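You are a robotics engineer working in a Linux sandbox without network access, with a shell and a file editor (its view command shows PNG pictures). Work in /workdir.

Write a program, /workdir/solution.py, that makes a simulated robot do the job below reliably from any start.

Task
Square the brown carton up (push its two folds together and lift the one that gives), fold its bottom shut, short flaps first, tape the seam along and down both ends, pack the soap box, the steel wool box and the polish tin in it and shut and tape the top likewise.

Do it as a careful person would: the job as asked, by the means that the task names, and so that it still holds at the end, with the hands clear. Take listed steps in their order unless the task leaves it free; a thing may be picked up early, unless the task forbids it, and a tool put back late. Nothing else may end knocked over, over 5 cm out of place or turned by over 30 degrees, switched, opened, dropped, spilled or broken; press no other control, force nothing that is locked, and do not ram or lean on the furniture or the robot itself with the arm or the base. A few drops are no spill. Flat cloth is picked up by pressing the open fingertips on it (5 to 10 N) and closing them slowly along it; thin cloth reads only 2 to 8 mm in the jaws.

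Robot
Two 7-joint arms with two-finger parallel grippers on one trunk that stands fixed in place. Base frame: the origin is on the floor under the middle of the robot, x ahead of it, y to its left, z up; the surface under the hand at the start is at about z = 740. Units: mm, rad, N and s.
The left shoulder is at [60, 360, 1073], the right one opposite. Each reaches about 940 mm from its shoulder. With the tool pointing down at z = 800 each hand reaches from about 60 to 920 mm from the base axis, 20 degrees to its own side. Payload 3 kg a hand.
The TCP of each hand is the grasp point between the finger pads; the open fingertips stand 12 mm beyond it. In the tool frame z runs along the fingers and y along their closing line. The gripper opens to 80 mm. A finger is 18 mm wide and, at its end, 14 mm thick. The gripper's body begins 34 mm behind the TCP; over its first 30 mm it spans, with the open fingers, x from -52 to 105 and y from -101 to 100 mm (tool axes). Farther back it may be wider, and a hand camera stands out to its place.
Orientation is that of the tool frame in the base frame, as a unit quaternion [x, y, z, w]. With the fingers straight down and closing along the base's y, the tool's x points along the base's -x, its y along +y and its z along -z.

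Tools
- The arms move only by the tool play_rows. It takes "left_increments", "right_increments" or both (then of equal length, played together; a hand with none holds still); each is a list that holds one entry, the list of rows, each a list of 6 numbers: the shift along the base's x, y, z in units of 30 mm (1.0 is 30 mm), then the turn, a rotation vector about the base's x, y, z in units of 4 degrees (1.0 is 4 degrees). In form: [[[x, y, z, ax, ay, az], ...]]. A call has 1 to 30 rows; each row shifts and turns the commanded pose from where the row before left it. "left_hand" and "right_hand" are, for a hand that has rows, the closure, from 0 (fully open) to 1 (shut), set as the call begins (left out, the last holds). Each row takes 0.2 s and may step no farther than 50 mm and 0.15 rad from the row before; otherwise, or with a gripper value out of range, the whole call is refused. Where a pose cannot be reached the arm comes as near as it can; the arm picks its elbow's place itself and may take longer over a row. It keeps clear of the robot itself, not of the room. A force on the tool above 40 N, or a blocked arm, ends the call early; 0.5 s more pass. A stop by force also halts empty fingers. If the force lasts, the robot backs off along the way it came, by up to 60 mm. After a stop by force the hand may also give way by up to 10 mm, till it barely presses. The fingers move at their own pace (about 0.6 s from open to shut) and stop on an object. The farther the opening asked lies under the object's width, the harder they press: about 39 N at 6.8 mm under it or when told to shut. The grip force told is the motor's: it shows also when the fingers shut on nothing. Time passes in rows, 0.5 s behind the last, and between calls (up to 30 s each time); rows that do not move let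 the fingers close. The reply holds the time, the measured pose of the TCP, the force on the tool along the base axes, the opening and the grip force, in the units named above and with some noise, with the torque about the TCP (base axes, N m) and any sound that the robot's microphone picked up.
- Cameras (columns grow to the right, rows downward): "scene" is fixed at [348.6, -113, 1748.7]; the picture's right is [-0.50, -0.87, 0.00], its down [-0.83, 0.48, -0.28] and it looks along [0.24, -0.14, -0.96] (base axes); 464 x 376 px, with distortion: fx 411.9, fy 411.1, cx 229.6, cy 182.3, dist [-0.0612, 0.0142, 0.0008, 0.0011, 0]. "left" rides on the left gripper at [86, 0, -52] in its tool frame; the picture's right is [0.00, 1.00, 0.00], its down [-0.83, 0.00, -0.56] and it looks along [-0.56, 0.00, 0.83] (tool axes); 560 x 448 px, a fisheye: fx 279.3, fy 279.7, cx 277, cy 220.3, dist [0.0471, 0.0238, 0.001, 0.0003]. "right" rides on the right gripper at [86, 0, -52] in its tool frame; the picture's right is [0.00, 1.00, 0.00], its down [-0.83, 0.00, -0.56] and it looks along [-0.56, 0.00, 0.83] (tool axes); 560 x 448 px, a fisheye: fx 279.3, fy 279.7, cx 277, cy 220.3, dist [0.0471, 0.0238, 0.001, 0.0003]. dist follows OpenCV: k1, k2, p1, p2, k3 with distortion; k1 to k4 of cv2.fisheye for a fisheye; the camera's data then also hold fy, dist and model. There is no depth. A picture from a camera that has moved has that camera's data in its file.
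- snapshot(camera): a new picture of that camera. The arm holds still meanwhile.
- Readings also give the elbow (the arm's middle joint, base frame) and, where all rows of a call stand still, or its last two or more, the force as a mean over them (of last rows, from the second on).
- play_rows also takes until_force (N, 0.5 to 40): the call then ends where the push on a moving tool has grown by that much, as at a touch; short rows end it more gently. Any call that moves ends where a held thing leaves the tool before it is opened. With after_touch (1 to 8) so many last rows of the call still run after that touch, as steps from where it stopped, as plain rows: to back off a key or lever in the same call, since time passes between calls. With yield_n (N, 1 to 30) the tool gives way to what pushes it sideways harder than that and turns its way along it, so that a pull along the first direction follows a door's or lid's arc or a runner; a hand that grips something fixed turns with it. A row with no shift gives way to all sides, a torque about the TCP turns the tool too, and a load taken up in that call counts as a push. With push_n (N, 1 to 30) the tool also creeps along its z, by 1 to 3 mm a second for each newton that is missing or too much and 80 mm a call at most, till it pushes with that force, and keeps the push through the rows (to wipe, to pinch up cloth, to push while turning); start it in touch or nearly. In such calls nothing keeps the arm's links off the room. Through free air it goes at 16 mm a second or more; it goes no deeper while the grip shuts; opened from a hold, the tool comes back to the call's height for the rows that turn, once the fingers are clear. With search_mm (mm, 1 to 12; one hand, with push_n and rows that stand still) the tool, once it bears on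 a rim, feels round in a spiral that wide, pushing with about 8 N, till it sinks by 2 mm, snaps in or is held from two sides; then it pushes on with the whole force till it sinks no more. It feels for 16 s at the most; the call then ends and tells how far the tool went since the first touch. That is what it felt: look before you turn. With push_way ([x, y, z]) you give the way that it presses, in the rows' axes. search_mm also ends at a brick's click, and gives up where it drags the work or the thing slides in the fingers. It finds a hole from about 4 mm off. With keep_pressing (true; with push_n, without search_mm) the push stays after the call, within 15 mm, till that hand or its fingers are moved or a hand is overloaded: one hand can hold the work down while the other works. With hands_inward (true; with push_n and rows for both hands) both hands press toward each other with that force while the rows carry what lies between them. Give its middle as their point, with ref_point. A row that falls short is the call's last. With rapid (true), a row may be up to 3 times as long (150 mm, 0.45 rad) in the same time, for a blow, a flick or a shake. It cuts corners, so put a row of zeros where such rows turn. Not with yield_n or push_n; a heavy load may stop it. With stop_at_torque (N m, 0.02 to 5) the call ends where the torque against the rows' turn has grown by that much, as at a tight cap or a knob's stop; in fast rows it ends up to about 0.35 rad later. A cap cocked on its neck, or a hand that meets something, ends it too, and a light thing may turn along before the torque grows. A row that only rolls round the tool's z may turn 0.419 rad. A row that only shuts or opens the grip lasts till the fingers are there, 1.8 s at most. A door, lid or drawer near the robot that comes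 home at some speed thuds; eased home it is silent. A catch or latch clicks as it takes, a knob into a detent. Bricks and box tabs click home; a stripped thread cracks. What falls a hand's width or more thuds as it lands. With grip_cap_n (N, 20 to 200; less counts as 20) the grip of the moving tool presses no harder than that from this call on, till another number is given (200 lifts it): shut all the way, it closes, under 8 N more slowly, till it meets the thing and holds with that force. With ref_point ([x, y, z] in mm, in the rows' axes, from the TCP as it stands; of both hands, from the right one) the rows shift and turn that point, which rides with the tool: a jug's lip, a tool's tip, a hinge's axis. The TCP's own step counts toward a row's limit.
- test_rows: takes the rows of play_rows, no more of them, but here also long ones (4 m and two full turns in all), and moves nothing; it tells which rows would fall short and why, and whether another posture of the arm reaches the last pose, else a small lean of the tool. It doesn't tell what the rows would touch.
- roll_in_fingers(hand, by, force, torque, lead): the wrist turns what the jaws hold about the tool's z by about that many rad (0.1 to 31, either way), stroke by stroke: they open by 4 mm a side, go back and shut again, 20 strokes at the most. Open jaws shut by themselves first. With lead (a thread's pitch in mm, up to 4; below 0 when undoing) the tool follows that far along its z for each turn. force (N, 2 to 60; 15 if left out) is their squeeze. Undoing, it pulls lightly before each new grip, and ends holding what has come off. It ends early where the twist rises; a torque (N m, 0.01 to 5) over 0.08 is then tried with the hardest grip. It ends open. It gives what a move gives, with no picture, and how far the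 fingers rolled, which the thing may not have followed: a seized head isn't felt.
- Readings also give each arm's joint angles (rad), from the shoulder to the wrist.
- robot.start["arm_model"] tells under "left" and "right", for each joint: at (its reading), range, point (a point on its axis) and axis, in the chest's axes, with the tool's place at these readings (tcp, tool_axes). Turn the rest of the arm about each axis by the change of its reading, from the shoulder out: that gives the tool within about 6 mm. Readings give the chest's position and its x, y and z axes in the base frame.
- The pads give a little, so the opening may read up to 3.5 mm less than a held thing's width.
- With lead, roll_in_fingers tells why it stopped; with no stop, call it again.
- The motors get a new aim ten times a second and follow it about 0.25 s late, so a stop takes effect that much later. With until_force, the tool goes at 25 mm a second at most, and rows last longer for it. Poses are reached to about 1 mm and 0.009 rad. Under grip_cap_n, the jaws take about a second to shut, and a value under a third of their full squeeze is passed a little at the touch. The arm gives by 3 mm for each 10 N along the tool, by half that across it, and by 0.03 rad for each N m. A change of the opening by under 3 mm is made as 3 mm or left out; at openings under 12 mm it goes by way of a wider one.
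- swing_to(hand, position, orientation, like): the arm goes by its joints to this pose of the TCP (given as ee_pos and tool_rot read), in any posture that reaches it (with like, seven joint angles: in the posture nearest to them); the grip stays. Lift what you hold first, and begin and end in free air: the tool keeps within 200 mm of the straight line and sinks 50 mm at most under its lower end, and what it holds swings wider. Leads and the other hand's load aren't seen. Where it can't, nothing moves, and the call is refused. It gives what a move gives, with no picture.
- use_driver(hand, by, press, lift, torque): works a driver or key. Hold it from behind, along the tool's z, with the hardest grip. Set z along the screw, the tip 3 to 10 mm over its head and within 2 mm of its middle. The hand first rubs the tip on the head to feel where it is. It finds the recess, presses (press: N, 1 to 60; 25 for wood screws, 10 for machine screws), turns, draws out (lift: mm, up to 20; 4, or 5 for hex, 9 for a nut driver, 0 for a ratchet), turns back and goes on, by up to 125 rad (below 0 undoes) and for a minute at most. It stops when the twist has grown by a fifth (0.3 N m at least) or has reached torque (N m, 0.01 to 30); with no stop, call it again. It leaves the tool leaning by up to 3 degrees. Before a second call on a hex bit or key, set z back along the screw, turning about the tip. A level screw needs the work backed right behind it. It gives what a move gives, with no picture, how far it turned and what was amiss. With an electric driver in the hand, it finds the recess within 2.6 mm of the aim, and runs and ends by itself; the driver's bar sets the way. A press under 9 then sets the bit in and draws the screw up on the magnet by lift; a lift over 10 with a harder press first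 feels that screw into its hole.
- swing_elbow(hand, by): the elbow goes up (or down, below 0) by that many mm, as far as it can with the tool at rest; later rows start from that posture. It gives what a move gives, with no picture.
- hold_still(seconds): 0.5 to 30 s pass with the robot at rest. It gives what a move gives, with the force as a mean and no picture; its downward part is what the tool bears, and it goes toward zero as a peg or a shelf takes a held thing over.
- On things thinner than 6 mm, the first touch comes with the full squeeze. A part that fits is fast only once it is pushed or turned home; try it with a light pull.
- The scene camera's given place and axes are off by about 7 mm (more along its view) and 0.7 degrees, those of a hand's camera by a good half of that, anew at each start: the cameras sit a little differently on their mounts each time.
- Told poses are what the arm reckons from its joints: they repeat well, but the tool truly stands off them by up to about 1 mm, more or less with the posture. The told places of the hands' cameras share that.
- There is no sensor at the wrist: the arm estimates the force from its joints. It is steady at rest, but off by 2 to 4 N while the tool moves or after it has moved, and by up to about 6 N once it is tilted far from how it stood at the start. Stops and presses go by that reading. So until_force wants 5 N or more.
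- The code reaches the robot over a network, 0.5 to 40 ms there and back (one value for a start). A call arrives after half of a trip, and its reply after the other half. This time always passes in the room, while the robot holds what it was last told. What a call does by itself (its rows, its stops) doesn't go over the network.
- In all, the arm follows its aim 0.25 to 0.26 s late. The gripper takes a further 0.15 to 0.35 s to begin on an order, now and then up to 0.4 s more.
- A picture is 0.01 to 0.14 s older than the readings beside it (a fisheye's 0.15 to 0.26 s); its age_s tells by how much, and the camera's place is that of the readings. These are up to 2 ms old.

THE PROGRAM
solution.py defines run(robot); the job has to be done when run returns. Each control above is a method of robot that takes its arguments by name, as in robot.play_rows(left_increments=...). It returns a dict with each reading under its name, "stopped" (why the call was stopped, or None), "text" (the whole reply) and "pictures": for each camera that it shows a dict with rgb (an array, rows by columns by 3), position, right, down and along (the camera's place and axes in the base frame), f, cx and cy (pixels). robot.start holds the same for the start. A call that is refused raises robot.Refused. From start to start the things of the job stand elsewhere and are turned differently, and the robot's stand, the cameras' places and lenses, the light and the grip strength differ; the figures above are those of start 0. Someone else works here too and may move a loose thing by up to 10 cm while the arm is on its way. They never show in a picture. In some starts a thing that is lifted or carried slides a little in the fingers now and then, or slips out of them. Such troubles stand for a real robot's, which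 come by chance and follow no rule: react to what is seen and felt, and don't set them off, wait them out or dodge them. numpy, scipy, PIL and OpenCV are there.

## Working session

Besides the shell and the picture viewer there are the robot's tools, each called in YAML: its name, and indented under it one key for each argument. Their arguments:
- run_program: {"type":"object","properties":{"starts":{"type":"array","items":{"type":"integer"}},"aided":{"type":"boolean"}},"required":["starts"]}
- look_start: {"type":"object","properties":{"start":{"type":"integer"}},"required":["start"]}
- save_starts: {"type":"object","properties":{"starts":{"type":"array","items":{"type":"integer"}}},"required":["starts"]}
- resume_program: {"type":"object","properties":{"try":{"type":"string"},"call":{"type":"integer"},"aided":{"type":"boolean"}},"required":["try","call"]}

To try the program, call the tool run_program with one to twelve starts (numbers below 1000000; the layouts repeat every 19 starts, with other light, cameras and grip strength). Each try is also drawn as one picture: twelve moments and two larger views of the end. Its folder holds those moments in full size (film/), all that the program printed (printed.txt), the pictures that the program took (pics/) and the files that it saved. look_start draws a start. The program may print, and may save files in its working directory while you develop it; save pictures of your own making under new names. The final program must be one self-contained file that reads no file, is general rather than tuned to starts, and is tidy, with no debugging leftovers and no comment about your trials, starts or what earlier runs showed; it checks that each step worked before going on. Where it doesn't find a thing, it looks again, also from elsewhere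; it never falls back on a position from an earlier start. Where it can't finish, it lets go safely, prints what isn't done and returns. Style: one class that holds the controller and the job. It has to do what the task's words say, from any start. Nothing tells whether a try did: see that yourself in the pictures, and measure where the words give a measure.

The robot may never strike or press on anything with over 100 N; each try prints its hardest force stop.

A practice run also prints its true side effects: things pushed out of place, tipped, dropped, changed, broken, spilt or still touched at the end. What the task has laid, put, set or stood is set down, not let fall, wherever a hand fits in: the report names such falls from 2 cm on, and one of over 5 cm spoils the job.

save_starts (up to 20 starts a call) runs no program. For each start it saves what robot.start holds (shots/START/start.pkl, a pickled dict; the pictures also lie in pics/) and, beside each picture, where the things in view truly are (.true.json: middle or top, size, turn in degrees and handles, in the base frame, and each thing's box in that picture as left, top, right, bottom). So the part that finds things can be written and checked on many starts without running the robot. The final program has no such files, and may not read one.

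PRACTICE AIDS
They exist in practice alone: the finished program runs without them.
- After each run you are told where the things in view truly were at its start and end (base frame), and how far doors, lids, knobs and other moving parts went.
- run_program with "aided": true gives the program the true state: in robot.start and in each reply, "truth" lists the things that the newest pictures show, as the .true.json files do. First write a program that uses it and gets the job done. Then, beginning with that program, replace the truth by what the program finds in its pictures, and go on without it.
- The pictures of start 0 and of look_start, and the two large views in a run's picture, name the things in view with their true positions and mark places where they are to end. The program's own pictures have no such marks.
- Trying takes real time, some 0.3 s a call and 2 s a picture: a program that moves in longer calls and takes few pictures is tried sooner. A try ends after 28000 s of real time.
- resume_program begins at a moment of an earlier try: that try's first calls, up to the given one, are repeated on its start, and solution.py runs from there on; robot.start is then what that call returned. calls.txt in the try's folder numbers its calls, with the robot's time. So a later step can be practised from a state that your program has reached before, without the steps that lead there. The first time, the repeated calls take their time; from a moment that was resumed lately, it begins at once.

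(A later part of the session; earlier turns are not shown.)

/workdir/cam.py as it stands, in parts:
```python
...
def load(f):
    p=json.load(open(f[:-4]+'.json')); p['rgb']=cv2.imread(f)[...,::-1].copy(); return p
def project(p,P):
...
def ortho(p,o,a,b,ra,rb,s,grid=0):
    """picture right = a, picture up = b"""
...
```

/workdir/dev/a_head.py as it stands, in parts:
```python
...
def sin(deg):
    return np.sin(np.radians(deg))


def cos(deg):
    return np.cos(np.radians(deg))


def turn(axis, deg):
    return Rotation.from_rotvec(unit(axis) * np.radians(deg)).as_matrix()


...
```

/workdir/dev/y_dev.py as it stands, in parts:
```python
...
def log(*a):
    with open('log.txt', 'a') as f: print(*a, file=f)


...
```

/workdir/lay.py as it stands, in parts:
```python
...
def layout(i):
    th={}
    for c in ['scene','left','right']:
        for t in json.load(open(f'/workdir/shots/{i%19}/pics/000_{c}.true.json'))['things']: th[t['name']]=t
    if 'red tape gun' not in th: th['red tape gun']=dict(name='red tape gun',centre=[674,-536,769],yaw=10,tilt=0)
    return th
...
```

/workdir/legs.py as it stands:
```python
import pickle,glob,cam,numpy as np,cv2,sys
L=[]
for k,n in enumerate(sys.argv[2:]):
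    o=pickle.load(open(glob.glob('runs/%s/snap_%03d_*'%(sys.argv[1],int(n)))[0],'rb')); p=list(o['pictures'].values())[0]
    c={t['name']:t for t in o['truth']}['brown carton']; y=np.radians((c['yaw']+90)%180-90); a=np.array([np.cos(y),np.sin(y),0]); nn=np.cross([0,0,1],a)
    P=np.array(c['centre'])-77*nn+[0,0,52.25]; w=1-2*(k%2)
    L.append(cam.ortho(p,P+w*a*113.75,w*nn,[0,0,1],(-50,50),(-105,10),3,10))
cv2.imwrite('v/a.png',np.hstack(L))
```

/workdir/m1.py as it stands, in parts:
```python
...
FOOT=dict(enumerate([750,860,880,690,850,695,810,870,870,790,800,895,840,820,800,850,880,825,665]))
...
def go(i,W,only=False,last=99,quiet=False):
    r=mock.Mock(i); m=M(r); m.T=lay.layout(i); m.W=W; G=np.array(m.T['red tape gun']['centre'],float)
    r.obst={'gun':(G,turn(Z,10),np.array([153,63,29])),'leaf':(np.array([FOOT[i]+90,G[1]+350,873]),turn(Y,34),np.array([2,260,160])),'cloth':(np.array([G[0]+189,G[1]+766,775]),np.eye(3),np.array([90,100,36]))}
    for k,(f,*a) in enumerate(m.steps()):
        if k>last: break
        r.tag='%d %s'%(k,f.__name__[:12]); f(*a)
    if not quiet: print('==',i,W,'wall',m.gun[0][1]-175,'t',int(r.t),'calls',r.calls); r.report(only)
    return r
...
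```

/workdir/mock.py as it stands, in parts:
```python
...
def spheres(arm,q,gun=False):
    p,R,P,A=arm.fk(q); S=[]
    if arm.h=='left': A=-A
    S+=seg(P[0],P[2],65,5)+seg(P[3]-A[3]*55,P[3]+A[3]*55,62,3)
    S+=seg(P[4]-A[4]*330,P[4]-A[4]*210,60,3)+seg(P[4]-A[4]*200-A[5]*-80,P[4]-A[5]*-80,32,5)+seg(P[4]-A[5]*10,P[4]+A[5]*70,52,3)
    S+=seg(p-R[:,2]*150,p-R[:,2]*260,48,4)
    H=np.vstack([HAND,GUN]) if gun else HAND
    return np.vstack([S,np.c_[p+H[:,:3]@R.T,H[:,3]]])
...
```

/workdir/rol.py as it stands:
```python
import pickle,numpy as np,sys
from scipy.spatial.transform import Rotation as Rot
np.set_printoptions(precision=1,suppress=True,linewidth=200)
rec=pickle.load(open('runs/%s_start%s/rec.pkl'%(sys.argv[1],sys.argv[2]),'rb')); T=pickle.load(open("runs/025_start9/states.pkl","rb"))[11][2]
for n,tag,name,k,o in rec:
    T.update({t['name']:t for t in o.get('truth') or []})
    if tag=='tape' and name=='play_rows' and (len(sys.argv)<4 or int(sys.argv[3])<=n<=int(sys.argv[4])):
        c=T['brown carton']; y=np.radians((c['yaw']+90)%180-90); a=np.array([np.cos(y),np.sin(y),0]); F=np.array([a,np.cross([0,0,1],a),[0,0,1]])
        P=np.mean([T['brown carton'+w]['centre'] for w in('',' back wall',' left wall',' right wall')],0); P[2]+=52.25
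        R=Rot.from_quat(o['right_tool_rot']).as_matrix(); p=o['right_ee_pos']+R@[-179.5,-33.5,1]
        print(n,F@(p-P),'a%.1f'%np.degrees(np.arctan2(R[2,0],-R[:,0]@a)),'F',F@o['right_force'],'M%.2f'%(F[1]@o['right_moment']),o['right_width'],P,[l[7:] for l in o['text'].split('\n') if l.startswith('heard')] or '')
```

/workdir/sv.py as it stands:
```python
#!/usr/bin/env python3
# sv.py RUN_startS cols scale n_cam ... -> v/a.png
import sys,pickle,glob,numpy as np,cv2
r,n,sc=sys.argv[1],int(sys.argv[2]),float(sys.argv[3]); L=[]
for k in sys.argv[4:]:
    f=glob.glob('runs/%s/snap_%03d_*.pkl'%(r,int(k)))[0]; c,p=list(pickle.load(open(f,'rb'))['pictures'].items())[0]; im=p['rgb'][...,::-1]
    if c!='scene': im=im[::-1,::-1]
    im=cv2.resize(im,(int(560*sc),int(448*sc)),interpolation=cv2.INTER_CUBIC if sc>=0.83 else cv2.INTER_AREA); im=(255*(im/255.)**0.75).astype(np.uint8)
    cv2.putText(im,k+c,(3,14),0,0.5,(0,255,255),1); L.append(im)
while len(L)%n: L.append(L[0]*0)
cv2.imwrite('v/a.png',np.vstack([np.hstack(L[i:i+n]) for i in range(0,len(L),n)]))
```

run_program:
  starts: [18,11,0,7]
  aided: true

```text
start 18: the program ran to its end; ended at 450 s after 232 calls; force stops 1, the hardest at 40 N; side effects: none; picture: runs/031_start18/film.png
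truly, at the start (base frame, mm): brown carton middle [421.0, -221.0, 742.0], turned -76.0 degrees; soap box middle [525.0, 120.0, 757.0], turned -98.0 degrees; brown carton inside top [378.0, -232.0, 818.0], turned -76.0 degrees; steel wool box middle [493.0, -12.0, 760.0], turned -25.0 degrees; polish tin middle [337.0, 95.0, 756.0], turned 177.0 degrees; brown carton back wall middle [457.0, -367.0, 751.0], turned to 178.0 degrees (shut 90.0, open 0.0); brown carton left wall middle [413.0, -187.0, 748.0], turned to 2.0 degrees (shut 90.0, open 0.0); brown carton front top flap middle [507.0, -200.0, 742.0], turned to 0.0 degrees (shut 90.0, open 0.0); brown carton back top flap middle [543.0, -346.0, 751.0], turned to 0.0 degrees (shut 90.0, open 0.0); brown carton left top flap middle [495.0, -167.0, 748.0], turned to 0.0 degrees (shut 90.0, open 0.0); brown carton front bottom flap middle [335.0, -242.0, 742.0], turned to 0.0 degrees (shut 90.0, open 0.0); brown carton back bottom flap middle [370.0, -388.0, 751.0], turned to 0.0 degrees (shut 90.0, open 0.0); brown carton left bottom flap middle [330.0, -207.0, 748.0], turned to 0.0 degrees (shut 90.0, open 0.0); orange cloth middle [713.0, 230.0, 766.0], its own corners [[787.0, 193.0, 743.0], [703.0, 278.0, 743.0], [615.0, 285.0, 743.0], [712.0, 106.0, 743.0]], 28% lying open; red tape gun middle [524.0, -536.0, 769.0], turned 10.0 degrees; carton leaflet middle [780.0, -136.0, 873.0], turned -85.0 degrees
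truly, at the end (base frame, mm): brown carton middle [495.0, 82.0, 792.0], turned 12.0 degrees; soap box middle [437.0, 12.0, 764.0], turned -77.0 degrees; brown carton inside top [511.0, 7.0, 748.0], turned 12.0 degrees; steel wool box middle [506.0, 28.0, 764.0], turned -78.0 degrees; polish tin middle [578.0, 68.0, 763.0], turned 165.0 degrees; brown carton left top flap middle [400.0, -17.0, 877.0], turned to -1.5 degrees (shut 90.0, open 0.0); brown carton right top flap middle [620.0, 30.0, 877.0], turned to 0.0 degrees (shut 90.0, open 0.0); brown carton left wall middle [401.0, -17.0, 792.0], turned to 90.6 degrees (shut 90.0, open 0.0); brown carton right wall middle [620.0, 30.0, 792.0], turned to 90.6 degrees (shut 90.0, open 0.0); brown carton left bottom flap middle [439.0, -10.0, 746.0], turned to 89.9 degrees (shut 90.0, open 0.0); brown carton right bottom flap middle [582.0, 23.0, 746.0], turned to 89.9 degrees (shut 90.0, open 0.0); brown carton back top flap middle [531.0, -93.0, 872.0], turned to -41.2 degrees (shut 90.0, open 0.0); brown carton front top flap middle [490.0, 107.0, 872.0], turned to -41.3 degrees (shut 90.0, open 0.0); carton leaflet middle [782.0, -135.0, 873.0], turned -85.0 degrees; brown carton back wall middle [526.0, -69.0, 792.0], turned to 89.4 degrees (shut 90.0, open 0.0); orange cloth middle [713.0, 230.0, 766.0], its own corners [[787.0, 193.0, 743.0], [703.0, 278.0, 743.0], [615.0, 285.0, 743.0], [712.0, 106.0, 743.0]], 28% lying open
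truly, parts that move: brown carton back wall turns from 90 (shut) to 0 (open) degrees: 178 at the start, 45 to 178 on the way, 89.4 at the end; brown carton left wall turns from 90 (shut) to 0 (open) degrees: 2 at the start, 2 to 135 on the way, 90.6 at the end; brown carton front top flap turns from 90 (shut) to 0 (open) degrees: 0 at the start, -73.6 to 0.9 on the way, -41.3 at the end; brown carton back top flap turns from 90 (shut) to 0 (open) degrees: 0 at the start, -73.4 to 2.1 on the way, -41.2 at the end; brown carton left top flap turns from 90 (shut) to 0 (open) degrees: 0 at the start, -2.7 to 0 on the way, -1.5 at the end; brown carton front bottom flap turns from 90 (shut) to 0 (open) degrees: 0 at the start, -1.9 to 90.3 on the way, 90.2 at the end; brown carton back bottom flap turns from 90 (shut) to 0 (open) degrees: 0 at the start, 0 to 90.3 on the way, 90 at the end; brown carton left bottom flap turns from 90 (shut) to 0 (open) degrees: 0 at the start, 0 to 145.9 on the way, 89.9 at the end

start 11: the program ran to its end; ended at 537 s after 269 calls; force stops 0; side effects: stock box front top is still touched; tape gun is still touched; picture: runs/031_start11/film.png
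truly, at the start (base frame, mm): brown carton middle [660.0, -5.0, 742.0], turned -90.0 degrees; soap box middle [705.0, 173.0, 757.0], turned 142.0 degrees; brown carton inside top [615.0, -5.0, 818.0], turned -90.0 degrees; steel wool box middle [642.0, 293.0, 760.0], turned 139.0 degrees; polish tin middle [545.0, 182.0, 756.0], turned 101.0 degrees; brown carton back bottom flap middle [571.0, -155.0, 751.0], turned to 0.0 degrees (shut 90.0, open 0.0); brown carton back wall middle [660.0, -155.0, 751.0], turned to 178.0 degrees (shut 90.0, open 0.0); brown carton front bottom flap middle [571.0, -5.0, 742.0], turned to 0.0 degrees (shut 90.0, open 0.0); brown carton left bottom flap middle [575.0, 30.0, 748.0], turned to 0.0 degrees (shut 90.0, open 0.0); brown carton back top flap middle [749.0, -155.0, 751.0], turned to 0.0 degrees (shut 90.0, open 0.0); brown carton left wall middle [660.0, 30.0, 748.0], turned to 2.0 degrees (shut 90.0, open 0.0); red tape gun middle [724.0, -386.0, 769.0], turned 10.0 degrees; brown carton front top flap middle [749.0, -5.0, 742.0], turned to 0.0 degrees (shut 90.0, open 0.0); brown carton left top flap middle [745.0, 30.0, 748.0], turned to 0.0 degrees (shut 90.0, open 0.0)
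truly, at the end (base frame, mm): brown carton middle [559.0, 78.0, 792.0], turned 14.0 degrees; brown carton front top flap middle [568.0, 41.0, 843.0], turned to 90.3 degrees (shut 90.0, open 0.0); red tape gun middle [387.0, -43.0, 967.0], turned 14.0 degrees; brown carton right top flap middle [648.0, 21.0, 839.0], turned to 90.0 degrees (shut 90.0, open 0.0); brown carton left top flap middle [505.0, -15.0, 839.0], turned to 90.0 degrees (shut 90.0, open 0.0); brown carton back top flap middle [586.0, -35.0, 843.0], turned to 90.3 degrees (shut 90.0, open 0.0); brown carton front bottom flap middle [568.0, 40.0, 742.0], turned to 90.0 degrees (shut 90.0, open 0.0); brown carton left wall middle [468.0, -24.0, 792.0], turned to 90.1 degrees (shut 90.0, open 0.0); carton leaflet middle [989.0, -80.0, 873.0], turned -90.0 degrees
truly, parts that move: brown carton back bottom flap turns from 90 (shut) to 0 (open) degrees: 0 at the start, 0 to 90.3 on the way, 90 at the end; brown carton back wall turns from 90 (shut) to 0 (open) degrees: 178 at the start, 45 to 178 on the way, 89.9 at the end; brown carton front bottom flap turns from 90 (shut) to 0 (open) degrees: 0 at the start, -2 to 90.3 on the way, 90 at the end; brown carton left bottom flap turns from 90 (shut) to 0 (open) degrees: 0 at the start, 0 to 143 on the way, 89.7 at the end; brown carton back top flap turns from 90 (shut) to 0 (open) degrees: 0 at the start, -73.1 to 90.3 on the way, 90.3 at the end; brown carton left wall turns from 90 (shut) to 0 (open) degrees: 2 at the start, 2 to 135 on the way, 90.1 at the end; brown carton front top flap turns from 90 (shut) to 0 (open) degrees: 0 at the start, -72.3 to 90.3 on the way, 90.3 at the end; brown carton left top flap turns from 90 (shut) to 0 (open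) degrees: 0 at the start, -2.2 to 138.7 on the way, 90 at the end

start 0: the program ran to its end; ended at 590 s after 294 calls; force stops 0; side effects: none; picture: runs/031_start0/film.png
truly, at the start (base frame, mm): brown carton middle [503.0, -245.0, 742.0], turned -79.0 degrees; soap box middle [667.0, -18.0, 757.0], turned 109.0 degrees; brown carton inside top [459.0, -254.0, 818.0], turned -79.0 degrees; steel wool box middle [487.0, -31.0, 760.0], turned 38.0 degrees; polish tin middle [499.0, 118.0, 756.0], turned -109.0 degrees; orange cloth middle [763.0, 180.0, 766.0], its own corners [[837.0, 143.0, 743.0], [753.0, 228.0, 743.0], [665.0, 235.0, 743.0], [762.0, 56.0, 743.0]], 28% lying open; brown carton back wall middle [531.0, -393.0, 751.0], turned to 178.0 degrees (shut 90.0, open 0.0); brown carton back bottom flap middle [443.0, -409.0, 751.0], turned to 0.0 degrees (shut 90.0, open 0.0); brown carton back top flap middle [618.0, -376.0, 751.0], turned to 0.0 degrees (shut 90.0, open 0.0); brown carton front bottom flap middle [415.0, -262.0, 742.0], turned to 0.0 degrees (shut 90.0, open 0.0); brown carton left wall middle [496.0, -211.0, 748.0], turned to 2.0 degrees (shut 90.0, open 0.0); brown carton left bottom flap middle [413.0, -227.0, 748.0], turned to 0.0 degrees (shut 90.0, open 0.0); brown carton front top flap middle [590.0, -229.0, 742.0], turned to 0.0 degrees (shut 90.0, open 0.0); brown carton left top flap middle [580.0, -195.0, 748.0], turned to 0.0 degrees (shut 90.0, open 0.0); red tape gun middle [574.0, -586.0, 769.0], turned 10.0 degrees
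truly, at the end (base frame, mm): brown carton middle [496.0, 81.0, 792.0], turned 13.0 degrees; brown carton front top flap middle [505.0, 44.0, 843.0], turned to 90.3 degrees (shut 90.0, open 0.0); brown carton back top flap middle [521.0, -32.0, 843.0], turned to 90.2 degrees (shut 90.0, open 0.0); brown carton left top flap middle [441.0, -10.0, 839.0], turned to 90.0 degrees (shut 90.0, open 0.0); brown carton back wall middle [529.0, -69.0, 792.0], turned to 89.8 degrees (shut 90.0, open 0.0); brown carton right top flap middle [585.0, 22.0, 839.0], turned to 90.0 degrees (shut 90.0, open 0.0); brown carton left wall middle [404.0, -18.0, 792.0], turned to 90.2 degrees (shut 90.0, open 0.0); brown carton right wall middle [622.0, 30.0, 792.0], turned to 90.2 degrees (shut 90.0, open 0.0); orange cloth middle [763.0, 180.0, 766.0], its own corners [[837.0, 143.0, 743.0], [753.0, 228.0, 743.0], [665.0, 235.0, 743.0], [762.0, 56.0, 743.0]], 28% lying open
truly, parts that move: brown carton back wall turns from 90 (shut) to 0 (open) degrees: 178 at the start, 45 to 178 on the way, 89.8 at the end; brown carton back bottom flap turns from 90 (shut) to 0 (open) degrees: 0 at the start, 0 to 90.3 on the way, 90 at the end; brown carton back top flap turns from 90 (shut) to 0 (open) degrees: 0 at the start, -73.3 to 90.3 on the way, 90.2 at the end; brown carton front bottom flap turns from 90 (shut) to 0 (open) degrees: 0 at the start, -2 to 90.3 on the way, 90 at the end; brown carton left wall turns from 90 (shut) to 0 (open) degrees: 2 at the start, 2 to 135 on the way, 90.2 at the end; brown carton left bottom flap turns from 90 (shut) to 0 (open) degrees: 0 at the start, 0 to 145.3 on the way, 89.7 at the end; brown carton front top flap turns from 90 (shut) to 0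 (open) degrees: 0 at the start, -73.2 to 90.3 on the way, 90.3 at the end; brown carton left top flap turns from 90 (shut) to 0 (open) degrees: 0 at the start, -2.3 to 138.7 on the way, 90 at the end

start 7: the program ran to its end; ended at 252 s after 115 calls; force stops 1, the hardest at 40 N; side effects: stock box front bottom is still touched; tape gun is still touched; picture: runs/031_start7/film.png
truly, at the start (base frame, mm): brown carton middle [596.0, -45.0, 742.0], turned -65.0 degrees; soap box middle [791.0, 126.0, 757.0], turned 63.0 degrees; brown carton inside top [556.0, -64.0, 818.0], turned -65.0 degrees; steel wool box middle [671.0, 261.0, 760.0], turned -85.0 degrees; polish tin middle [499.0, 142.0, 756.0], turned 133.0 degrees; brown carton back bottom flap middle [579.0, -219.0, 751.0], turned to 0.0 degrees (shut 90.0, open 0.0); brown carton back wall middle [659.0, -182.0, 751.0], turned to 178.0 degrees (shut 90.0, open 0.0); red tape gun middle [674.0, -386.0, 769.0], turned 10.0 degrees; brown carton front bottom flap middle [516.0, -83.0, 742.0], turned to 0.0 degrees (shut 90.0, open 0.0); brown carton back top flap middle [740.0, -144.0, 751.0], turned to 0.0 degrees (shut 90.0, open 0.0); brown carton left bottom flap middle [504.0, -49.0, 748.0], turned to 0.0 degrees (shut 90.0, open 0.0); brown carton left wall middle [581.0, -14.0, 748.0], turned to 2.0 degrees (shut 90.0, open 0.0); brown carton left top flap middle [659.0, 22.0, 748.0], turned to 0.0 degrees (shut 90.0, open 0.0); brown carton front top flap middle [677.0, -8.0, 742.0], turned to 0.0 degrees (shut 90.0, open 0.0)
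truly, at the end (base frame, mm): brown carton middle [527.0, 85.0, 866.0], turned -169.0 degrees; soap box middle [504.0, 403.0, 757.0], turned 180.0 degrees; brown carton inside top [542.0, 10.0, 911.0], turned -169.0 degrees; steel wool box middle [614.0, 465.0, 760.0], turned 0.0 degrees; polish tin middle [504.0, 524.0, 756.0], turned 163.0 degrees; brown carton front bottom flap middle [535.0, 48.0, 917.0], turned to 90.3 degrees (shut 90.0, open 0.0); red tape gun middle [344.0, -29.0, 1041.0], turned 10.0 degrees; brown carton right bottom flap middle [469.0, -5.0, 913.0], turned to 90.2 degrees (shut 90.0, open 0.0); brown carton left bottom flap middle [614.0, 25.0, 913.0], turned to 90.3 degrees (shut 90.0, open 0.0); brown carton back bottom flap middle [548.0, -28.0, 917.0], turned to 90.3 degrees (shut 90.0, open 0.0); brown carton right wall middle [432.0, -12.0, 866.0], turned to 89.3 degrees (shut 90.0, open 0.0); brown carton left wall middle [651.0, 32.0, 866.0], turned to 89.3 degrees (shut 90.0, open 0.0); brown carton back wall middle [556.0, -66.0, 866.0], turned to 90.7 degrees (shut 90.0, open 0.0); brown carton front top flap middle [527.0, 85.0, 778.0], turned to 0.9 degrees (shut 90.0, open 0.0)
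truly, parts that move: brown carton back bottom flap turns from 90 (shut) to 0 (open) degrees: 0 at the start, 0 to 90.3 on the way, 90.3 at the end; brown carton back wall turns from 90 (shut) to 0 (open) degrees: 178 at the start, 45 to 178 on the way, 90.7 at the end; brown carton front bottom flap turns from 90 (shut) to 0 (open) degrees: 0 at the start, -1.9 to 90.3 on the way, 90.3 at the end; brown carton back top flap turns from 90 (shut) to 0 (open) degrees: 0 at the start, 0 to 2.1 on the way, 1.4 at the end; brown carton left bottom flap turns from 90 (shut) to 0 (open) degrees: 0 at the start, 0 to 146.1 on the way, 90.3 at the end; brown carton left wall turns from 90 (shut) to 0 (open) degrees: 2 at the start, 2 to 135 on the way, 89.3 at the end; brown carton left top flap turns from 90 (shut) to 0 (open) degrees: 0 at the start, 0 to 0 on the way, 0 at the end; brown carton front top flap turns from 90 (shut) to 0 (open) degrees: 0 at the start, -0.6 to 1.3 on the way, 0.9 at the end
```

```bash
cd /workdir && for s in 18 11 0 7; do echo "=== $s"; grep -E "FAILED|RETRY|leant|snap|stopped|reach" runs/031_start$s/log.txt | cut -c1-150; done; ./lg 031 18 18 18; python3 rol.py 031 7 | tail -9;  python3 rol.py 031 11 | tail -7; python3 legs.py 031_start0 $(ls runs/031_start0/snap_*left* | sed 's/.*snap_//;s/_left.pkl//' | sed -n '7,8p')
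```

```text
=== 18
   note: heard: snap
   note: stopped in row 10 (left hand): the force on the tool passed its limit at 40 N (the readings are from after the stop); the commanded pose is n
FAILED stopped in row 10 (left hand): the force on the tool passed its limit at 40 N (the readings are from after the stop); the commanded pose is now
=== 11
   note: heard: snap
   note: the left forearm leant on something, up to 25 N
   note: the left forearm leant on something, up to 29 N
   note: the left forearm leant on something, up to 26 N
FAILED the tape gun twisted in the fingers
=== 0
   note: heard: snap
   note: the left forearm leant on something, up to 4 N
   note: heard: snap
=== 7
   note: stopped in row 2 (right hand): the force on the tool passed its limit at 40 N (the readings are from after the stop); the commanded pose is n
FAILED stopped in row 2 (right hand): the force on the tool passed its limit at 40 N (the readings are from after the stop); the commanded pose is now
== step 18 fold_short_flaps [102.75, 146] after call 226 t=447
 located: off [0. 0. 0.] 0
@229 L0,1,-1 w80 R0,1,-1 w80 [495,82,792] y12 t90 T-41,-41,-1,0 W90
 note: stopped in row 10 (left hand): the force on the tool passed its limit at 40 N (the readings are from after the stop); the commanded pose is now the measured one
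FAILED stopped in row 10 (left hand): the force on the tool passed its limit at 40 N (the readings are from after the stop); the commanded pose is now the measured one
104 [106.9  -1.7  18.2] a75.8 F [-1.5 -0.5 -3.3] M0.37 21.8 [535.8   6.8 918.2] 
105 [111.5  -0.8  11.6] a74.6 F [-0.7 -0.7  3. ] M-0.15 21.8 [535.8   6.8 918.2] ['rip']
106 [64.5 -2.1 12.8] a70.8 F [-1.1  0.3  9.3] M-0.10 21.8 [535.8   6.8 918.2] ['rip']
107 [64.  -2.3 12.9] a70.9 F [-1.  -1.   9.8] M-0.09 21.8 [535.8   7.5 918.2] 
108 [64.3 -2.1 12.8] a70.8 F [-0.8 -1.3  9.4] M-0.13 21.8 [535.8   6.8 918.2] 
109 [-102.5    0.4   11.9] a40.2 F [-4.1 -0.1  4.9] M-0.56 21.8 [535.8   6.5 918.2] ['rip, rip, rip, rip, rip']
110 [-127.7    0.9   -7.5] a39.9 F [-17.6  -2.   21.2] M-0.34 21.8 [536.5   7.5 918.2] ['rip']
111 [-127.2    1.9   -6.9] a40.6 F [-27.6  -2.7  25.6] M0.12 21.8 [540.    9.5 918.2] 
112 [-127.4    1.8   -6.8] a40.4 F [-3.3 -1.  -1.2] M0.40 21.8 [541.5   9.8 918.2] 
260 [116.   -0.6   6.5] a74.4 F [7.2 1.  5. ] M-0.71 22.0 [577.    2.8 844.2] 
261 [116.2  -0.4   6.1] a74.2 F [6.9 0.8 8. ] M-0.66 22.0 [577.    2.8 844.2] 
262 [67.1 -1.3  7.9] a70.7 F [ 2.7 -0.6 11.2] M-0.39 24.0 [577.    2.8 844.2] ['rip']
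263 [67.7 -1.1  8. ] a70.7 F [ 4.5  0.2 13.1] M-0.33 24.0 [577.    2.8 844.2] 
264 [67.6 -0.8  7.9] a70.6 F [ 3.5  0.4 10.2] M-0.58 24.0 [577.    2.8 844.2] 
265 [-104.1   -0.2    2.1] a41.9 F [3.3 1.  2.6] M-0.21 23.2 [577.    2.8 844.2] ['rip, rip, rip, rip, rip']
266 [-119.3    2.   -13.8] a39.3 F [ 0.7  0.8 13.4] M-1.39 25.6 [577.    2.8 844.2] ['rip']
```

View /workdir/v/a.png

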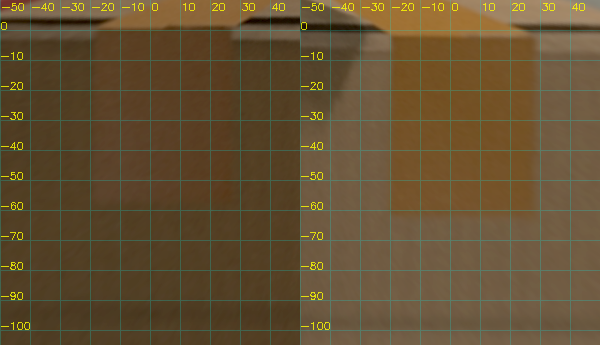

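```bash
cd /workdir && grep -B1 leant runs/031_start0/log.txt | cut -c1-100;  grep -B1 leant runs/031_start11/log.txt | cut -c1-100;  python3 rol.py 031 11 | tail -13 | head -7; python3 - <<'E'
import pickle,numpy as np,mock,kin
A={h:kin.Arm(h) for h in('left','right')}
for st in (11,0):
  rec=pickle.load(open('runs/031_start%d/rec.pkl'%st,'rb'))
  for n,tag,name,k,o in rec:
    if name!='snapshot' and 'leant' in o['text']:
        L,R=[mock.spheres(A[h],np.array(o[h+'_joint angles']),h=='right') for h in A]
        D=np.linalg.norm(L[:,None,:3]-R[None,:,:3],axis=2)-L[:,None,3]-R[None,:,3]; i,j=np.unravel_index(D.argmin(),D.shape)
        print(n,np.array(o['left_joint angles']),np.array(o['right_joint angles']),'%.0f'%D.min(),mock.NAMES[i],mock.NAMES[j],o['left_elbow'],o['right_elbow'])
E
```

```text
pack @178 L F[0,0,0] w54 R F[0,0,-1] w80 | [504,84,792] y13 t90 B90,90,89,89 T-41,-41,0,0 W90
   note: the left forearm leant on something, up to 4 N
pack @178 L F[-1,0,0] w54 R F[-1,0,1] w80 | [567,80,793] y14 t90 B90,90,89,89 T-41,-40,1,0 W90
   note: the left forearm leant on something, up to 25 N
pack @179 L F[0,0,0] w74 R F[-1,0,1] w80 | [567,80,792] y14 t90 B90,90,89,89 T-41,-40,2,0 W90
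   note: the left forearm leant on something, up to 29 N
pack @180 L F[0,0,0] w74 R F[0,0,1] w80 | [567,80,792] y14 t90 B90,90,89,89 T-41,-40,1,0 W90
   note: the left forearm leant on something, up to 26 N
254 [140.4  -0.7 -48.2] a83.8 F [ 2.1 -1.1 -1.4] M0.19 22.0 [577.    2.8 844.2] 
255 [125.1  -0.8 -48.1] a82.8 F [ 6.1  0.2 -0.8] M-0.21 22.0 [577.    2.8 844.2] 
256 [124.9  -1.1 -11.4] a82.5 F [ 6.   0.1 -1.4] M-0.41 22.0 [577.    2.8 844.2] ['rip, rip']
257 [109.3  -0.7  18.9] a76.0 F [ 2.3  0.2 -1.6] M0.31 22.0 [577.    2.8 844.2] 
258 [112.7  -0.5  10. ] a75.1 F [4.3 0.4 4.2] M-0.32 22.0 [577.    2.8 844.2] ['rip']
259 [115.3  -0.6   7.7] a74.6 F [ 6.7 -0.4  4.3] M-0.46 22.0 [577.    2.8 844.2] 
260 [116.   -0.6   6.5] a74.4 F [7.2 1.  5. ] M-0.71 22.0 [577.    2.8 844.2] 
178 [ 0.72  0.81 -0.06  1.63 -0.6   1.1  -0.17] [ 0.29 -0.27 -0.23  2.46 -0.07  0.95 -0.58] 59 l7 roll [278.0, 174.9, 1230.9] [58.1, -379.9, 1398.9]
179 [ 0.72  0.81 -0.06  1.62 -0.6   1.1  -0.17] [ 0.29 -0.27 -0.23  2.46 -0.07  0.95 -0.58] 58 l7 roll [278.1, 174.9, 1230.0] [58.1, -379.9, 1398.9]
180 [ 0.72  0.75 -0.05  1.65 -0.59  1.14 -0.2 ] [ 0.29 -0.27 -0.23  2.46 -0.07  0.95 -0.58] 51 l7 roll [270.1, 181.1, 1247.9] [58.1, -379.9, 1398.9]
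178 [ 0.68  0.7   0.06  1.85 -0.69  1.07 -0.04] [ 0.34 -0.49 -0.26  2.64 -0.15  0.98 -0.51] 63 l7 roll [264.9, 189.9, 1261.9] [-6.2, -406.0, 1389.0]
```

```bash
cd /workdir && python3 - <<'E'
import pickle,numpy as np
np.set_printoptions(precision=1,suppress=True,linewidth=200)
rec=pickle.load(open('runs/031_start18/rec.pkl','rb')); last=None
for n,tag,name,k,o in rec:
    l=[t for t in o.get('truth') or [] if 'leaflet' in t['name']]
    if l and l[0]['centre']!=last: last=l[0]['centre']; print(n,tag,{k:v for k,v in l[0].items() if k in('centre','size','yaw','tilt')})
    if n==226: p=np.array(o['left_ee_pos'])
    if n==229: print(o['left_ee_pos'],o['left_force'],(p+30*np.cumsum(np.array(k['left_increments'][0])[:,:3],0))[-4:])
E
./sv.py 031_start18 2 0.9 230 232
```

```text
1 survey {'centre': [780.0, -136.0, 873.0], 'size': [420.0, 193.0, 265.0], 'yaw': -85.0, 'tilt': 0}
229 fold_short_flaps {'centre': [782.0, -135.0, 873.0], 'size': [420.0, 193.0, 265.0], 'yaw': -85.0, 'tilt': 0}
[686.9, 43.8, 913.4] [-0.3, 1.4, -0.8] [[631.3  67.3 964.4]
 [658.7  55.7 954.1]
 [686.   44.2 943.8]
 [686.   44.2 909.8]]
```

View /workdir/v/a.png

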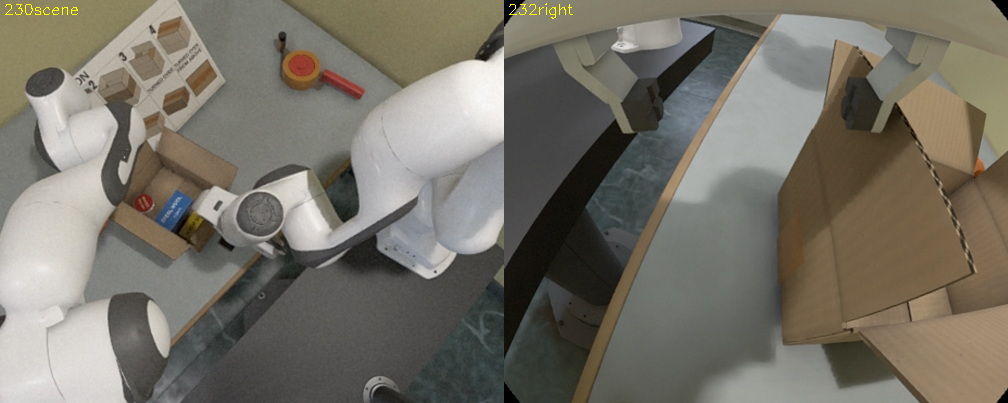

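```bash
cd /workdir
python3 - <<'E'
s=open('m1.py').read()
s=s.replace("np.array([FOOT[i]+90,G[1]+350,873]),turn(Y,34),np.array([2,260,160])","np.array([FOOT[i]+67,G[1]+370,873]),turn(Y,27),np.array([2,260,149])")
open('m1.py','w').write(s)
E
python3 - <<'E'
import pickle,numpy as np,mock,kin
A={h:kin.Arm(h) for h in('left','right')}
for run,st,nn in (('031',11,178),('031',0,178),('031',18,None),('029',9,None)):
  rec=pickle.load(open('runs/%s_start%d/rec.pkl'%(run,st),'rb'))
  c=[r for r in rec if r[1]=='pack' and r[2]=='play_rows' and 50<r[4]['left_width']<57 and r[4]['left_ee_pos'][2]<790 and r[4]['left_ee_pos'][1]<200][0]
  o=c[4]; t={t['name']:t for t in o['truth']}['brown carton']; y=np.radians(t['yaw']); a=np.array([np.cos(y),np.sin(y),0]); F=np.array([a,np.cross([0,0,1],a),[0,0,1]]); P=np.array(t['centre'])-77*F[1]; P[2]=740
  q=np.array(o['left_joint angles']); p,R,PP,AX=A['left'].fk(q); print(c[0],'leant' in o['text'],q,'wrist',np.round(F@(PP[4]-P)),'ax6',F@AX[5],'ax5',F@AX[4])
  L=mock.spheres(A['left'],q); print([(nm,np.round(F@(s[:3]-P)).tolist()) for s,nm in list(zip(L,mock.NAMES))[15:19]])
E
```

```text
178 True [ 0.72  0.81 -0.06  1.63 -0.6   1.1  -0.17] wrist [-61.  -3. 251.] ax6 [0.91 0.15 0.4 ] ax5 [-0.42  0.5   0.76]
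[('fore', [-133.0, -15.0, 220.0]), ('wrist', [-52.0, -1.0, 255.0]), ('wrist', [-88.0, -7.0, 239.0]), ('wrist', [-124.0, -13.0, 224.0])]
178 True [ 0.68  0.7   0.06  1.85 -0.69  1.07 -0.04] wrist [-52.  -3. 252.] ax6 [0.94 0.03 0.33] ax5 [-0.3   0.48  0.83]
[('fore', [-127.0, -5.0, 226.0]), ('wrist', [-42.0, -2.0, 255.0]), ('wrist', [-80.0, -4.0, 242.0]), ('wrist', [-118.0, -5.0, 229.0])]
178 False [ 0.68  0.69  0.06  1.85 -0.69  1.07 -0.04] wrist [-51.  -2. 251.] ax6 [0.94 0.03 0.33] ax5 [-0.3   0.47  0.83]
[('fore', [-126.0, -4.0, 225.0]), ('wrist', [-41.0, -2.0, 254.0]), ('wrist', [-79.0, -3.0, 241.0]), ('wrist', [-117.0, -4.0, 228.0])]
181 False [ 0.79  0.72 -0.04  1.81 -0.61  1.06 -0.08] wrist [-54.  -6. 252.] ax6 [0.93 0.06 0.35] ax5 [-0.34  0.47  0.82]
[('fore', [-129.0, -11.0, 224.0]), ('wrist', [-45.0, -5.0, 255.0]), ('wrist', [-82.0, -8.0, 241.0]), ('wrist', [-119.0, -10.0, 227.0])]
```

```bash
cd /workdir && cat > ev.py <<'E'
import pickle,glob,numpy as np,sys
for f in sorted(glob.glob('runs/%s*/rec.pkl'%(sys.argv[1] if len(sys.argv)>1 else ''))):
    rec=pickle.load(open(f,'rb')); T={}; out=[]; prev=None
    for n,tag,name,k,o in rec:
        if 'left the tool' in str(o.get('stopped')): out.append('SLIP@%d t%.0f %s %s z%.0f'%(n,o['t'],tag,str(o['stopped'])[:28],o['left_ee_pos'][2]))
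        for t in o.get('truth') or []:
            if t['name'] in('soap box','steel wool box','polish tin','red tape gun','brown carton') and 'left_ee_pos' in o:
                c=np.array(t['centre']); b=T.get(t['name'])
                if b is not None and np.linalg.norm(c-b)>15 and abs(c[2]-b[2])<2 and c[2]<771 and c[2] not in(763,764) and not(tag=='slide_flat' and 'carton' in t['name']) and min(o['left_gripper_force'],99)<5:
                    out.append('MOVE@%d t%.0f %s %s by %s, tcp %s'%(n,o['t'],tag,t['name'],(c-b)[:2],np.round(o['left_ee_pos']-b)))
                T[t['name']]=c
    if rec and rec[0][0]==1: print(f[5:-8],out)
E
python3 ev.py
```

```text
020_start11 ['MOVE@10 t18 put_aside steel wool box by [ 60. -21.], tcp [ 1. -0. 50.]']
020_start18 []
020_start7 ['SLIP@21 t42 put_aside stopped in row 4 (left hand) z836']
020_start9 []
021_start9 []
024_start9 []
031_start0 []
031_start11 []
031_start18 []
031_start7 []
```

```bash
cd /workdir && python3 - <<'E'
import pickle,numpy as np
np.set_printoptions(precision=0,suppress=True,linewidth=200)
for f,nm,lo,hi in (('020_start11','steel wool box',7,12),('031_start11','steel wool box',11,18),('020_start7','polish tin',19,22),('031_start7','polish tin',24,27)):
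  print(f)
  for n,tag,name,k,o in pickle.load(open('runs/%s/rec.pkl'%f,'rb')):
    if lo<=n<=hi and name!='snapshot':
        t={t['name']:t for t in o.get('truth') or []}.get(nm); print(n,o['t'],np.array(o['left_ee_pos']),o['left_width'],o['left_gripper_force'],t and t['centre'],[l[:90] for l in o['text'].split('\n') if l.startswith(('heard','stop'))])
E
grep -B3 RETRY runs/024_start9/log.txt | cut -c1-200
```

```text
020_start11
7 12.5 [554. 404. 771.] 49.6 38.0 [642.0, 293.0, 760.0] []
8 14.4 [554. 404. 771.] 69.6 0.0 [642.0, 293.0, 760.0] []
9 15.5 [554. 404. 881.] 69.6 0.0 [642.0, 293.0, 760.0] []
10 17.7 [643. 293. 810.] 72.8 0.1 [702.0, 272.0, 760.0] []
11 19.1 [642. 293. 776.] 72.8 0.1 [706.0, 270.0, 760.0] []
12 21.8 [642. 293. 776.] 0.0 29.7 [706.0, 270.0, 760.0] []
031_start11
11 17.4 [554. 404. 772.] 49.6 37.9 [642.0, 293.0, 760.0] []
12 19.3 [554. 404. 772.] 69.6 0.1 [642.0, 293.0, 760.0] []
13 20.4 [553. 404. 882.] 69.6 0.1 [642.0, 293.0, 760.0] []
14 22.1 [642. 293. 857.] 72.8 0.1 [642.0, 293.0, 760.0] []
15 22.8 [642. 293. 857.] 72.8 0.1 [642.0, 293.0, 760.0] []
16 24.7 [642. 293. 777.] 72.8 0.2 [642.0, 293.0, 760.0] []
17 27.0 [642. 293. 777.] 51.2 38.2 [642.0, 293.0, 760.0] []
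18 28.5 [642. 294. 857.] 51.2 37.6 [642.0, 294.0, 840.0] []
020_start7
19 38.5 [500. 143. 770.] 76.5 0.0 [499.0, 142.0, 756.0] []
20 40.4 [500. 143. 770.] 54.7 39.5 [500.0, 144.0, 756.0] []
21 41.7 [501. 143. 836.] 0.0 27.2 [501.0, 139.0, 756.0] ['stopped in row 4 (left hand): the held thing left the tool; the commanded pose is now the ']
031_start7
24 44.0 [499. 143. 850.] 76.5 0.0 [499.0, 142.0, 756.0] []
25 46.7 [500. 143. 770.] 76.5 0.0 [499.0, 142.0, 756.0] []
26 48.6 [500. 142. 770.] 54.7 39.1 [499.0, 143.0, 756.0] []
27 50.1 [499. 143. 850.] 54.7 39.1 [499.0, 143.0, 836.0] []
```

```bash
cd /workdir
cat > cs.py <<'E'
import pickle,numpy as np,cam,lay,cv2,sys,glob
np.set_printoptions(precision=2,suppress=True,linewidth=200)
def chroma(rgb):
    l=np.log(cv2.GaussianBlur(rgb.astype(np.float32),(0,0),0.8)+12); return np.dstack([l[...,0]-l[...,1],l[...,2]-l[...,1],l.mean(2)])
S={}
for d in sorted(glob.glob('shots/*')):
    i=int(d.split('/')[1]); st=pickle.load(open(d+'/start.pkl','rb')); T=lay.layout(i)
    for c,p in st['pictures'].items():
        ch=chroma(p['rgb']); H,W=ch.shape[:2]
        def samp(P):
            uv=np.round(cam.project(p,P)).astype(int); ok=(uv[:,0]>20)&(uv[:,0]<W-20)&(uv[:,1]>5)&(uv[:,1]<(H-5 if c=='scene' else 290))
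            return ch[uv[ok,1],uv[ok,0]] if ok.mean()>0.3 else None
        g=np.stack(np.meshgrid(np.arange(480,760,10),np.arange(-450,500,10),[740]),-1).reshape(-1,3); v=samp(g)
        if v is None: continue
        m=np.zeros(3)
        for r in(0.25,0.15,0.08,0.06): k=np.linalg.norm(v[:,:2]-m[:2],axis=1)<r; m=np.median(v[k],0) if k.any() else m
        S.setdefault('tableabs',[]).append(np.r_[m,k.mean()])
        def pts(n,us,vs,z):
            t=T[n]; y=np.radians(t['yaw']); a=np.array([np.cos(y),np.sin(y),0]); b=np.cross([0,0,1],a)
            return np.array([np.r_[t['centre'][:2],740+z]+u*a+w*b for u in us for w in vs])
        L=np.linspace
        for n,P in dict(carton=pts('brown carton',L(-100,100,9),L(-110,110,9),8),soap=pts('soap box',L(-40,40,9),L(-21,21,7),34),wool=pts('steel wool box',L(-45,45,9),L(-22,22,7),40),tin=pts('polish tin',L(-17,17,7),L(-17,17,7),32),hub=pts('red tape gun',L(20,56,5),L(-10,25,5),54),handle=pts('red tape gun',L(-140,-40,9),L(-22,-12,3),43),roll=pts('red tape gun',L(30,46,5),[54,-40],53)).items():
            v=samp(P)
            if v is not None: S.setdefault(n,[]).append(np.median(v,0)-m)
for n,v in S.items():
    v=np.array(v)
    if n!='tableabs': v=v[np.linalg.norm(v[:,:2],axis=1)>0.2]
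    print(n,len(v),*np.percentile(v,[0,10,50,90,100],axis=0).T)
E
python3 cs.py
```

```text
tableabs 57 [-0.04 -0.03  0.02  0.06  0.1 ] [-0.16 -0.13 -0.08 -0.03  0.02] [4.63 4.74 4.87 5.04 5.2 ] [0.37 0.4  0.55 0.7  0.79]
carton 52 [0.2  0.21 0.22 0.23 0.24] [-0.33 -0.31 -0.29 -0.27 -0.26] [-0.64 -0.55 -0.19 -0.09  0.  ]
soap 52 [0.08 0.15 0.19 0.2  0.22] [-1.37 -1.31 -1.2  -0.85 -0.42] [-0.29 -0.17 -0.1  -0.    0.11]
wool 41 [-0.54 -0.51 -0.38 -0.25 -0.2 ] [0.29 0.35 0.44 0.51 0.52] [-0.62 -0.39 -0.29 -0.13  0.15]
tin 44 [0.25 0.48 0.71 0.99 1.12] [-0.22 -0.19 -0.12 -0.04 -0.  ] [-0.73 -0.63 -0.36 -0.17 -0.02]
hub 28 [0.38 0.91 1.05 1.06 1.07] [-0.44 -0.2  -0.16 -0.15 -0.07] [-0.8  -0.61 -0.56 -0.52 -0.44]
handle 21 [0.84 0.88 0.96 0.99 1.02] [-0.15 -0.14 -0.13 -0.08 -0.03] [-0.58 -0.54 -0.46 -0.41 -0.36]
roll 25 [0.28 0.3  0.41 0.44 0.5 ] [-0.83 -0.83 -0.71 -0.31 -0.09] [-0.51 -0.45 -0.35 -0.28 -0.24]
```

```bash
cd /workdir && python3 - <<'E'
import pickle
T=pickle.load(open('runs/031_start0/states.pkl','rb'))[15][2]
for n,t in T.items(): print(n,t.get('size'),t.get('centre'),t.get('now'))
print(T['brown carton left wall'])
E
for s in 0 7; do ls runs/031_start$s/snap*left* | sed 's/.*snap_//;s/_left.pkl//' | tr '\n' ' '; grep "== step" runs/031_start$s/log.txt | awk '{printf "%s:%s ",$3,$(NF-1)}'; echo; done
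```

```text
brown carton [220.0, 101.0, 4.0] [504.0, 84.0, 792.0] None
soap box [90.0, 50.0, 34.0] [440.0, 348.0, 757.0] None
brown carton inside [208.0, 138.0] None None
steel wool box [100.0, 52.0, 40.0] [551.0, 408.0, 760.0] None
polish tin [56.0, 56.0, 32.0] [440.0, 468.0, 756.0] None
orange cloth None [763.0, 180.0, 766.0] None
brown carton back wall None [536.0, -66.0, 792.0] 89.6
brown carton back bottom flap None [528.0, -29.0, 742.0] 90.1
brown carton back top flap None [542.0, -90.0, 872.0] -41.3
brown carton front bottom flap None [512.0, 47.0, 742.0] 90.2
brown carton left wall None [411.0, -16.0, 792.0] 90.4
brown carton left bottom flap None [448.0, -7.0, 746.0] 89.9
brown carton front top flap None [498.0, 109.0, 872.0] -41.2
brown carton left top flap None [411.0, -16.0, 877.0] 0.1
red tape gun [307.0, 125.0, 58.0] [575.0, -584.0, 769.0] None
carton leaflet [420.0, 193.0, 265.0] [887.0, -265.0, 873.0] None
brown carton right bottom flap None [592.0, 26.0, 746.0] 89.9
brown carton right wall None [629.0, 34.0, 792.0] 90.4
brown carton right top flap None [629.0, 34.0, 877.0] 0.0
{'name': 'brown carton left wall', 'centre': [411.0, -16.0, 792.0], 'moves': 'turns', 'axis': [0.0, 0.0, -1.0], 'pivot': [429.0, -89.0, 792.0], 'now': 90.4, 'shut_open': [90.0, 0.0]}
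050 061 074 084 098 126 129 134 138 140 160 169 190 211 227 237 251 281 284 289 293 0:0 1:4 2:13 3:22 4:31 5:35 6:49 7:60 8:73 9:83 10:92 11:97 12:117 13:139 14:159 15:168 16:189 17:210 18:226 19:236 20:245 21:250 22:272 
050 061 074 084 098 114 0:0 1:4 2:13 3:22 4:31 5:35 6:49 7:60 8:73 9:83 10:92 11:97 
```

```bash
cd /workdir && python3 - <<'E'
import pickle,glob,cam,numpy as np,cv2,lay
L=[]
for i in range(19):
    st=pickle.load(open('shots/%d/start.pkl'%i,'rb')); p=st['pictures']['right']; G=np.array(lay.layout(i)['red tape gun']['centre'],float)
    uv=cam.project(p,G); print(i,np.round(p['position']-G),np.round(uv),end='; ')
E
```

```text
0 [-167.  214.  326.] [127. 188.]; 1 [-150.  258.  334.] [101. 177.]; 2 [-292.  317.  289.] [ 88. 266.]; 3 [-63. 236. 350.] [104. 114.]; 4 [-46. 225. 354.] [109. 101.]; 5 [-209.  257.  314.] [107. 218.]; 6 [-54. 248. 329.] [ 88. 112.]; 7 [-187.  146.  345.] [177. 193.]; 8 [-254.  260.  301.] [111. 246.]; 9 [-230.  227.  337.] [133. 221.]; 10 [-240.  226.  271.] [117. 251.]; 11 [-308.  200.  336.] [160. 258.]; 12 [-244.  313.  359.] [ 98. 220.]; 13 [-157.  196.  261.] [115. 206.]; 14 [-100.  258.  308.] [ 81. 151.]; 15 [-148.  227.  320.] [113. 179.]; 16 [-159.  196.  345.] [142. 177.]; 17 [-169.  278.  323.] [ 90. 193.]; 18 [-168.  260.  263.] [ 77. 213.]; 
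```

```bash
cd /workdir && python3 - <<'E'
import pickle,glob,cam,numpy as np,cv2,lay
L=[]; a=np.array([np.cos(.1745),np.sin(.1745),0]); n=np.cross([0,0,1],a)
for i in range(19):
    if i in(2,12): continue
    st=pickle.load(open('shots/%d/start.pkl'%i,'rb')); G=np.array(lay.layout(i)['red tape gun']['centre'],float)
    L.append([cam.ortho(st['pictures']['right'],G+[0,0,z],a,n,(-170,170),(-75,95),2.5).astype(float) for z in(14,25)])
m=np.median(L,0).astype(np.uint8); out=[]
for im in m:
    im=im.copy()
    for v in range(-160,170,20): c=int((v+170)*2.5); im[::4,c]=(255,255,0); cv2.putText(im,str(v),(c+1,10),0,0.35,(0,0,0),1)
    for v in range(-60,95,20): c=int((95-v)*2.5); im[c,::4]=(255,255,0); cv2.putText(im,str(v),(0,c-1),0,0.35,(0,0,0),1)
    out.append(im)
cv2.imwrite('v/a.png',np.vstack(out))
E
```

```text
(no output)
```

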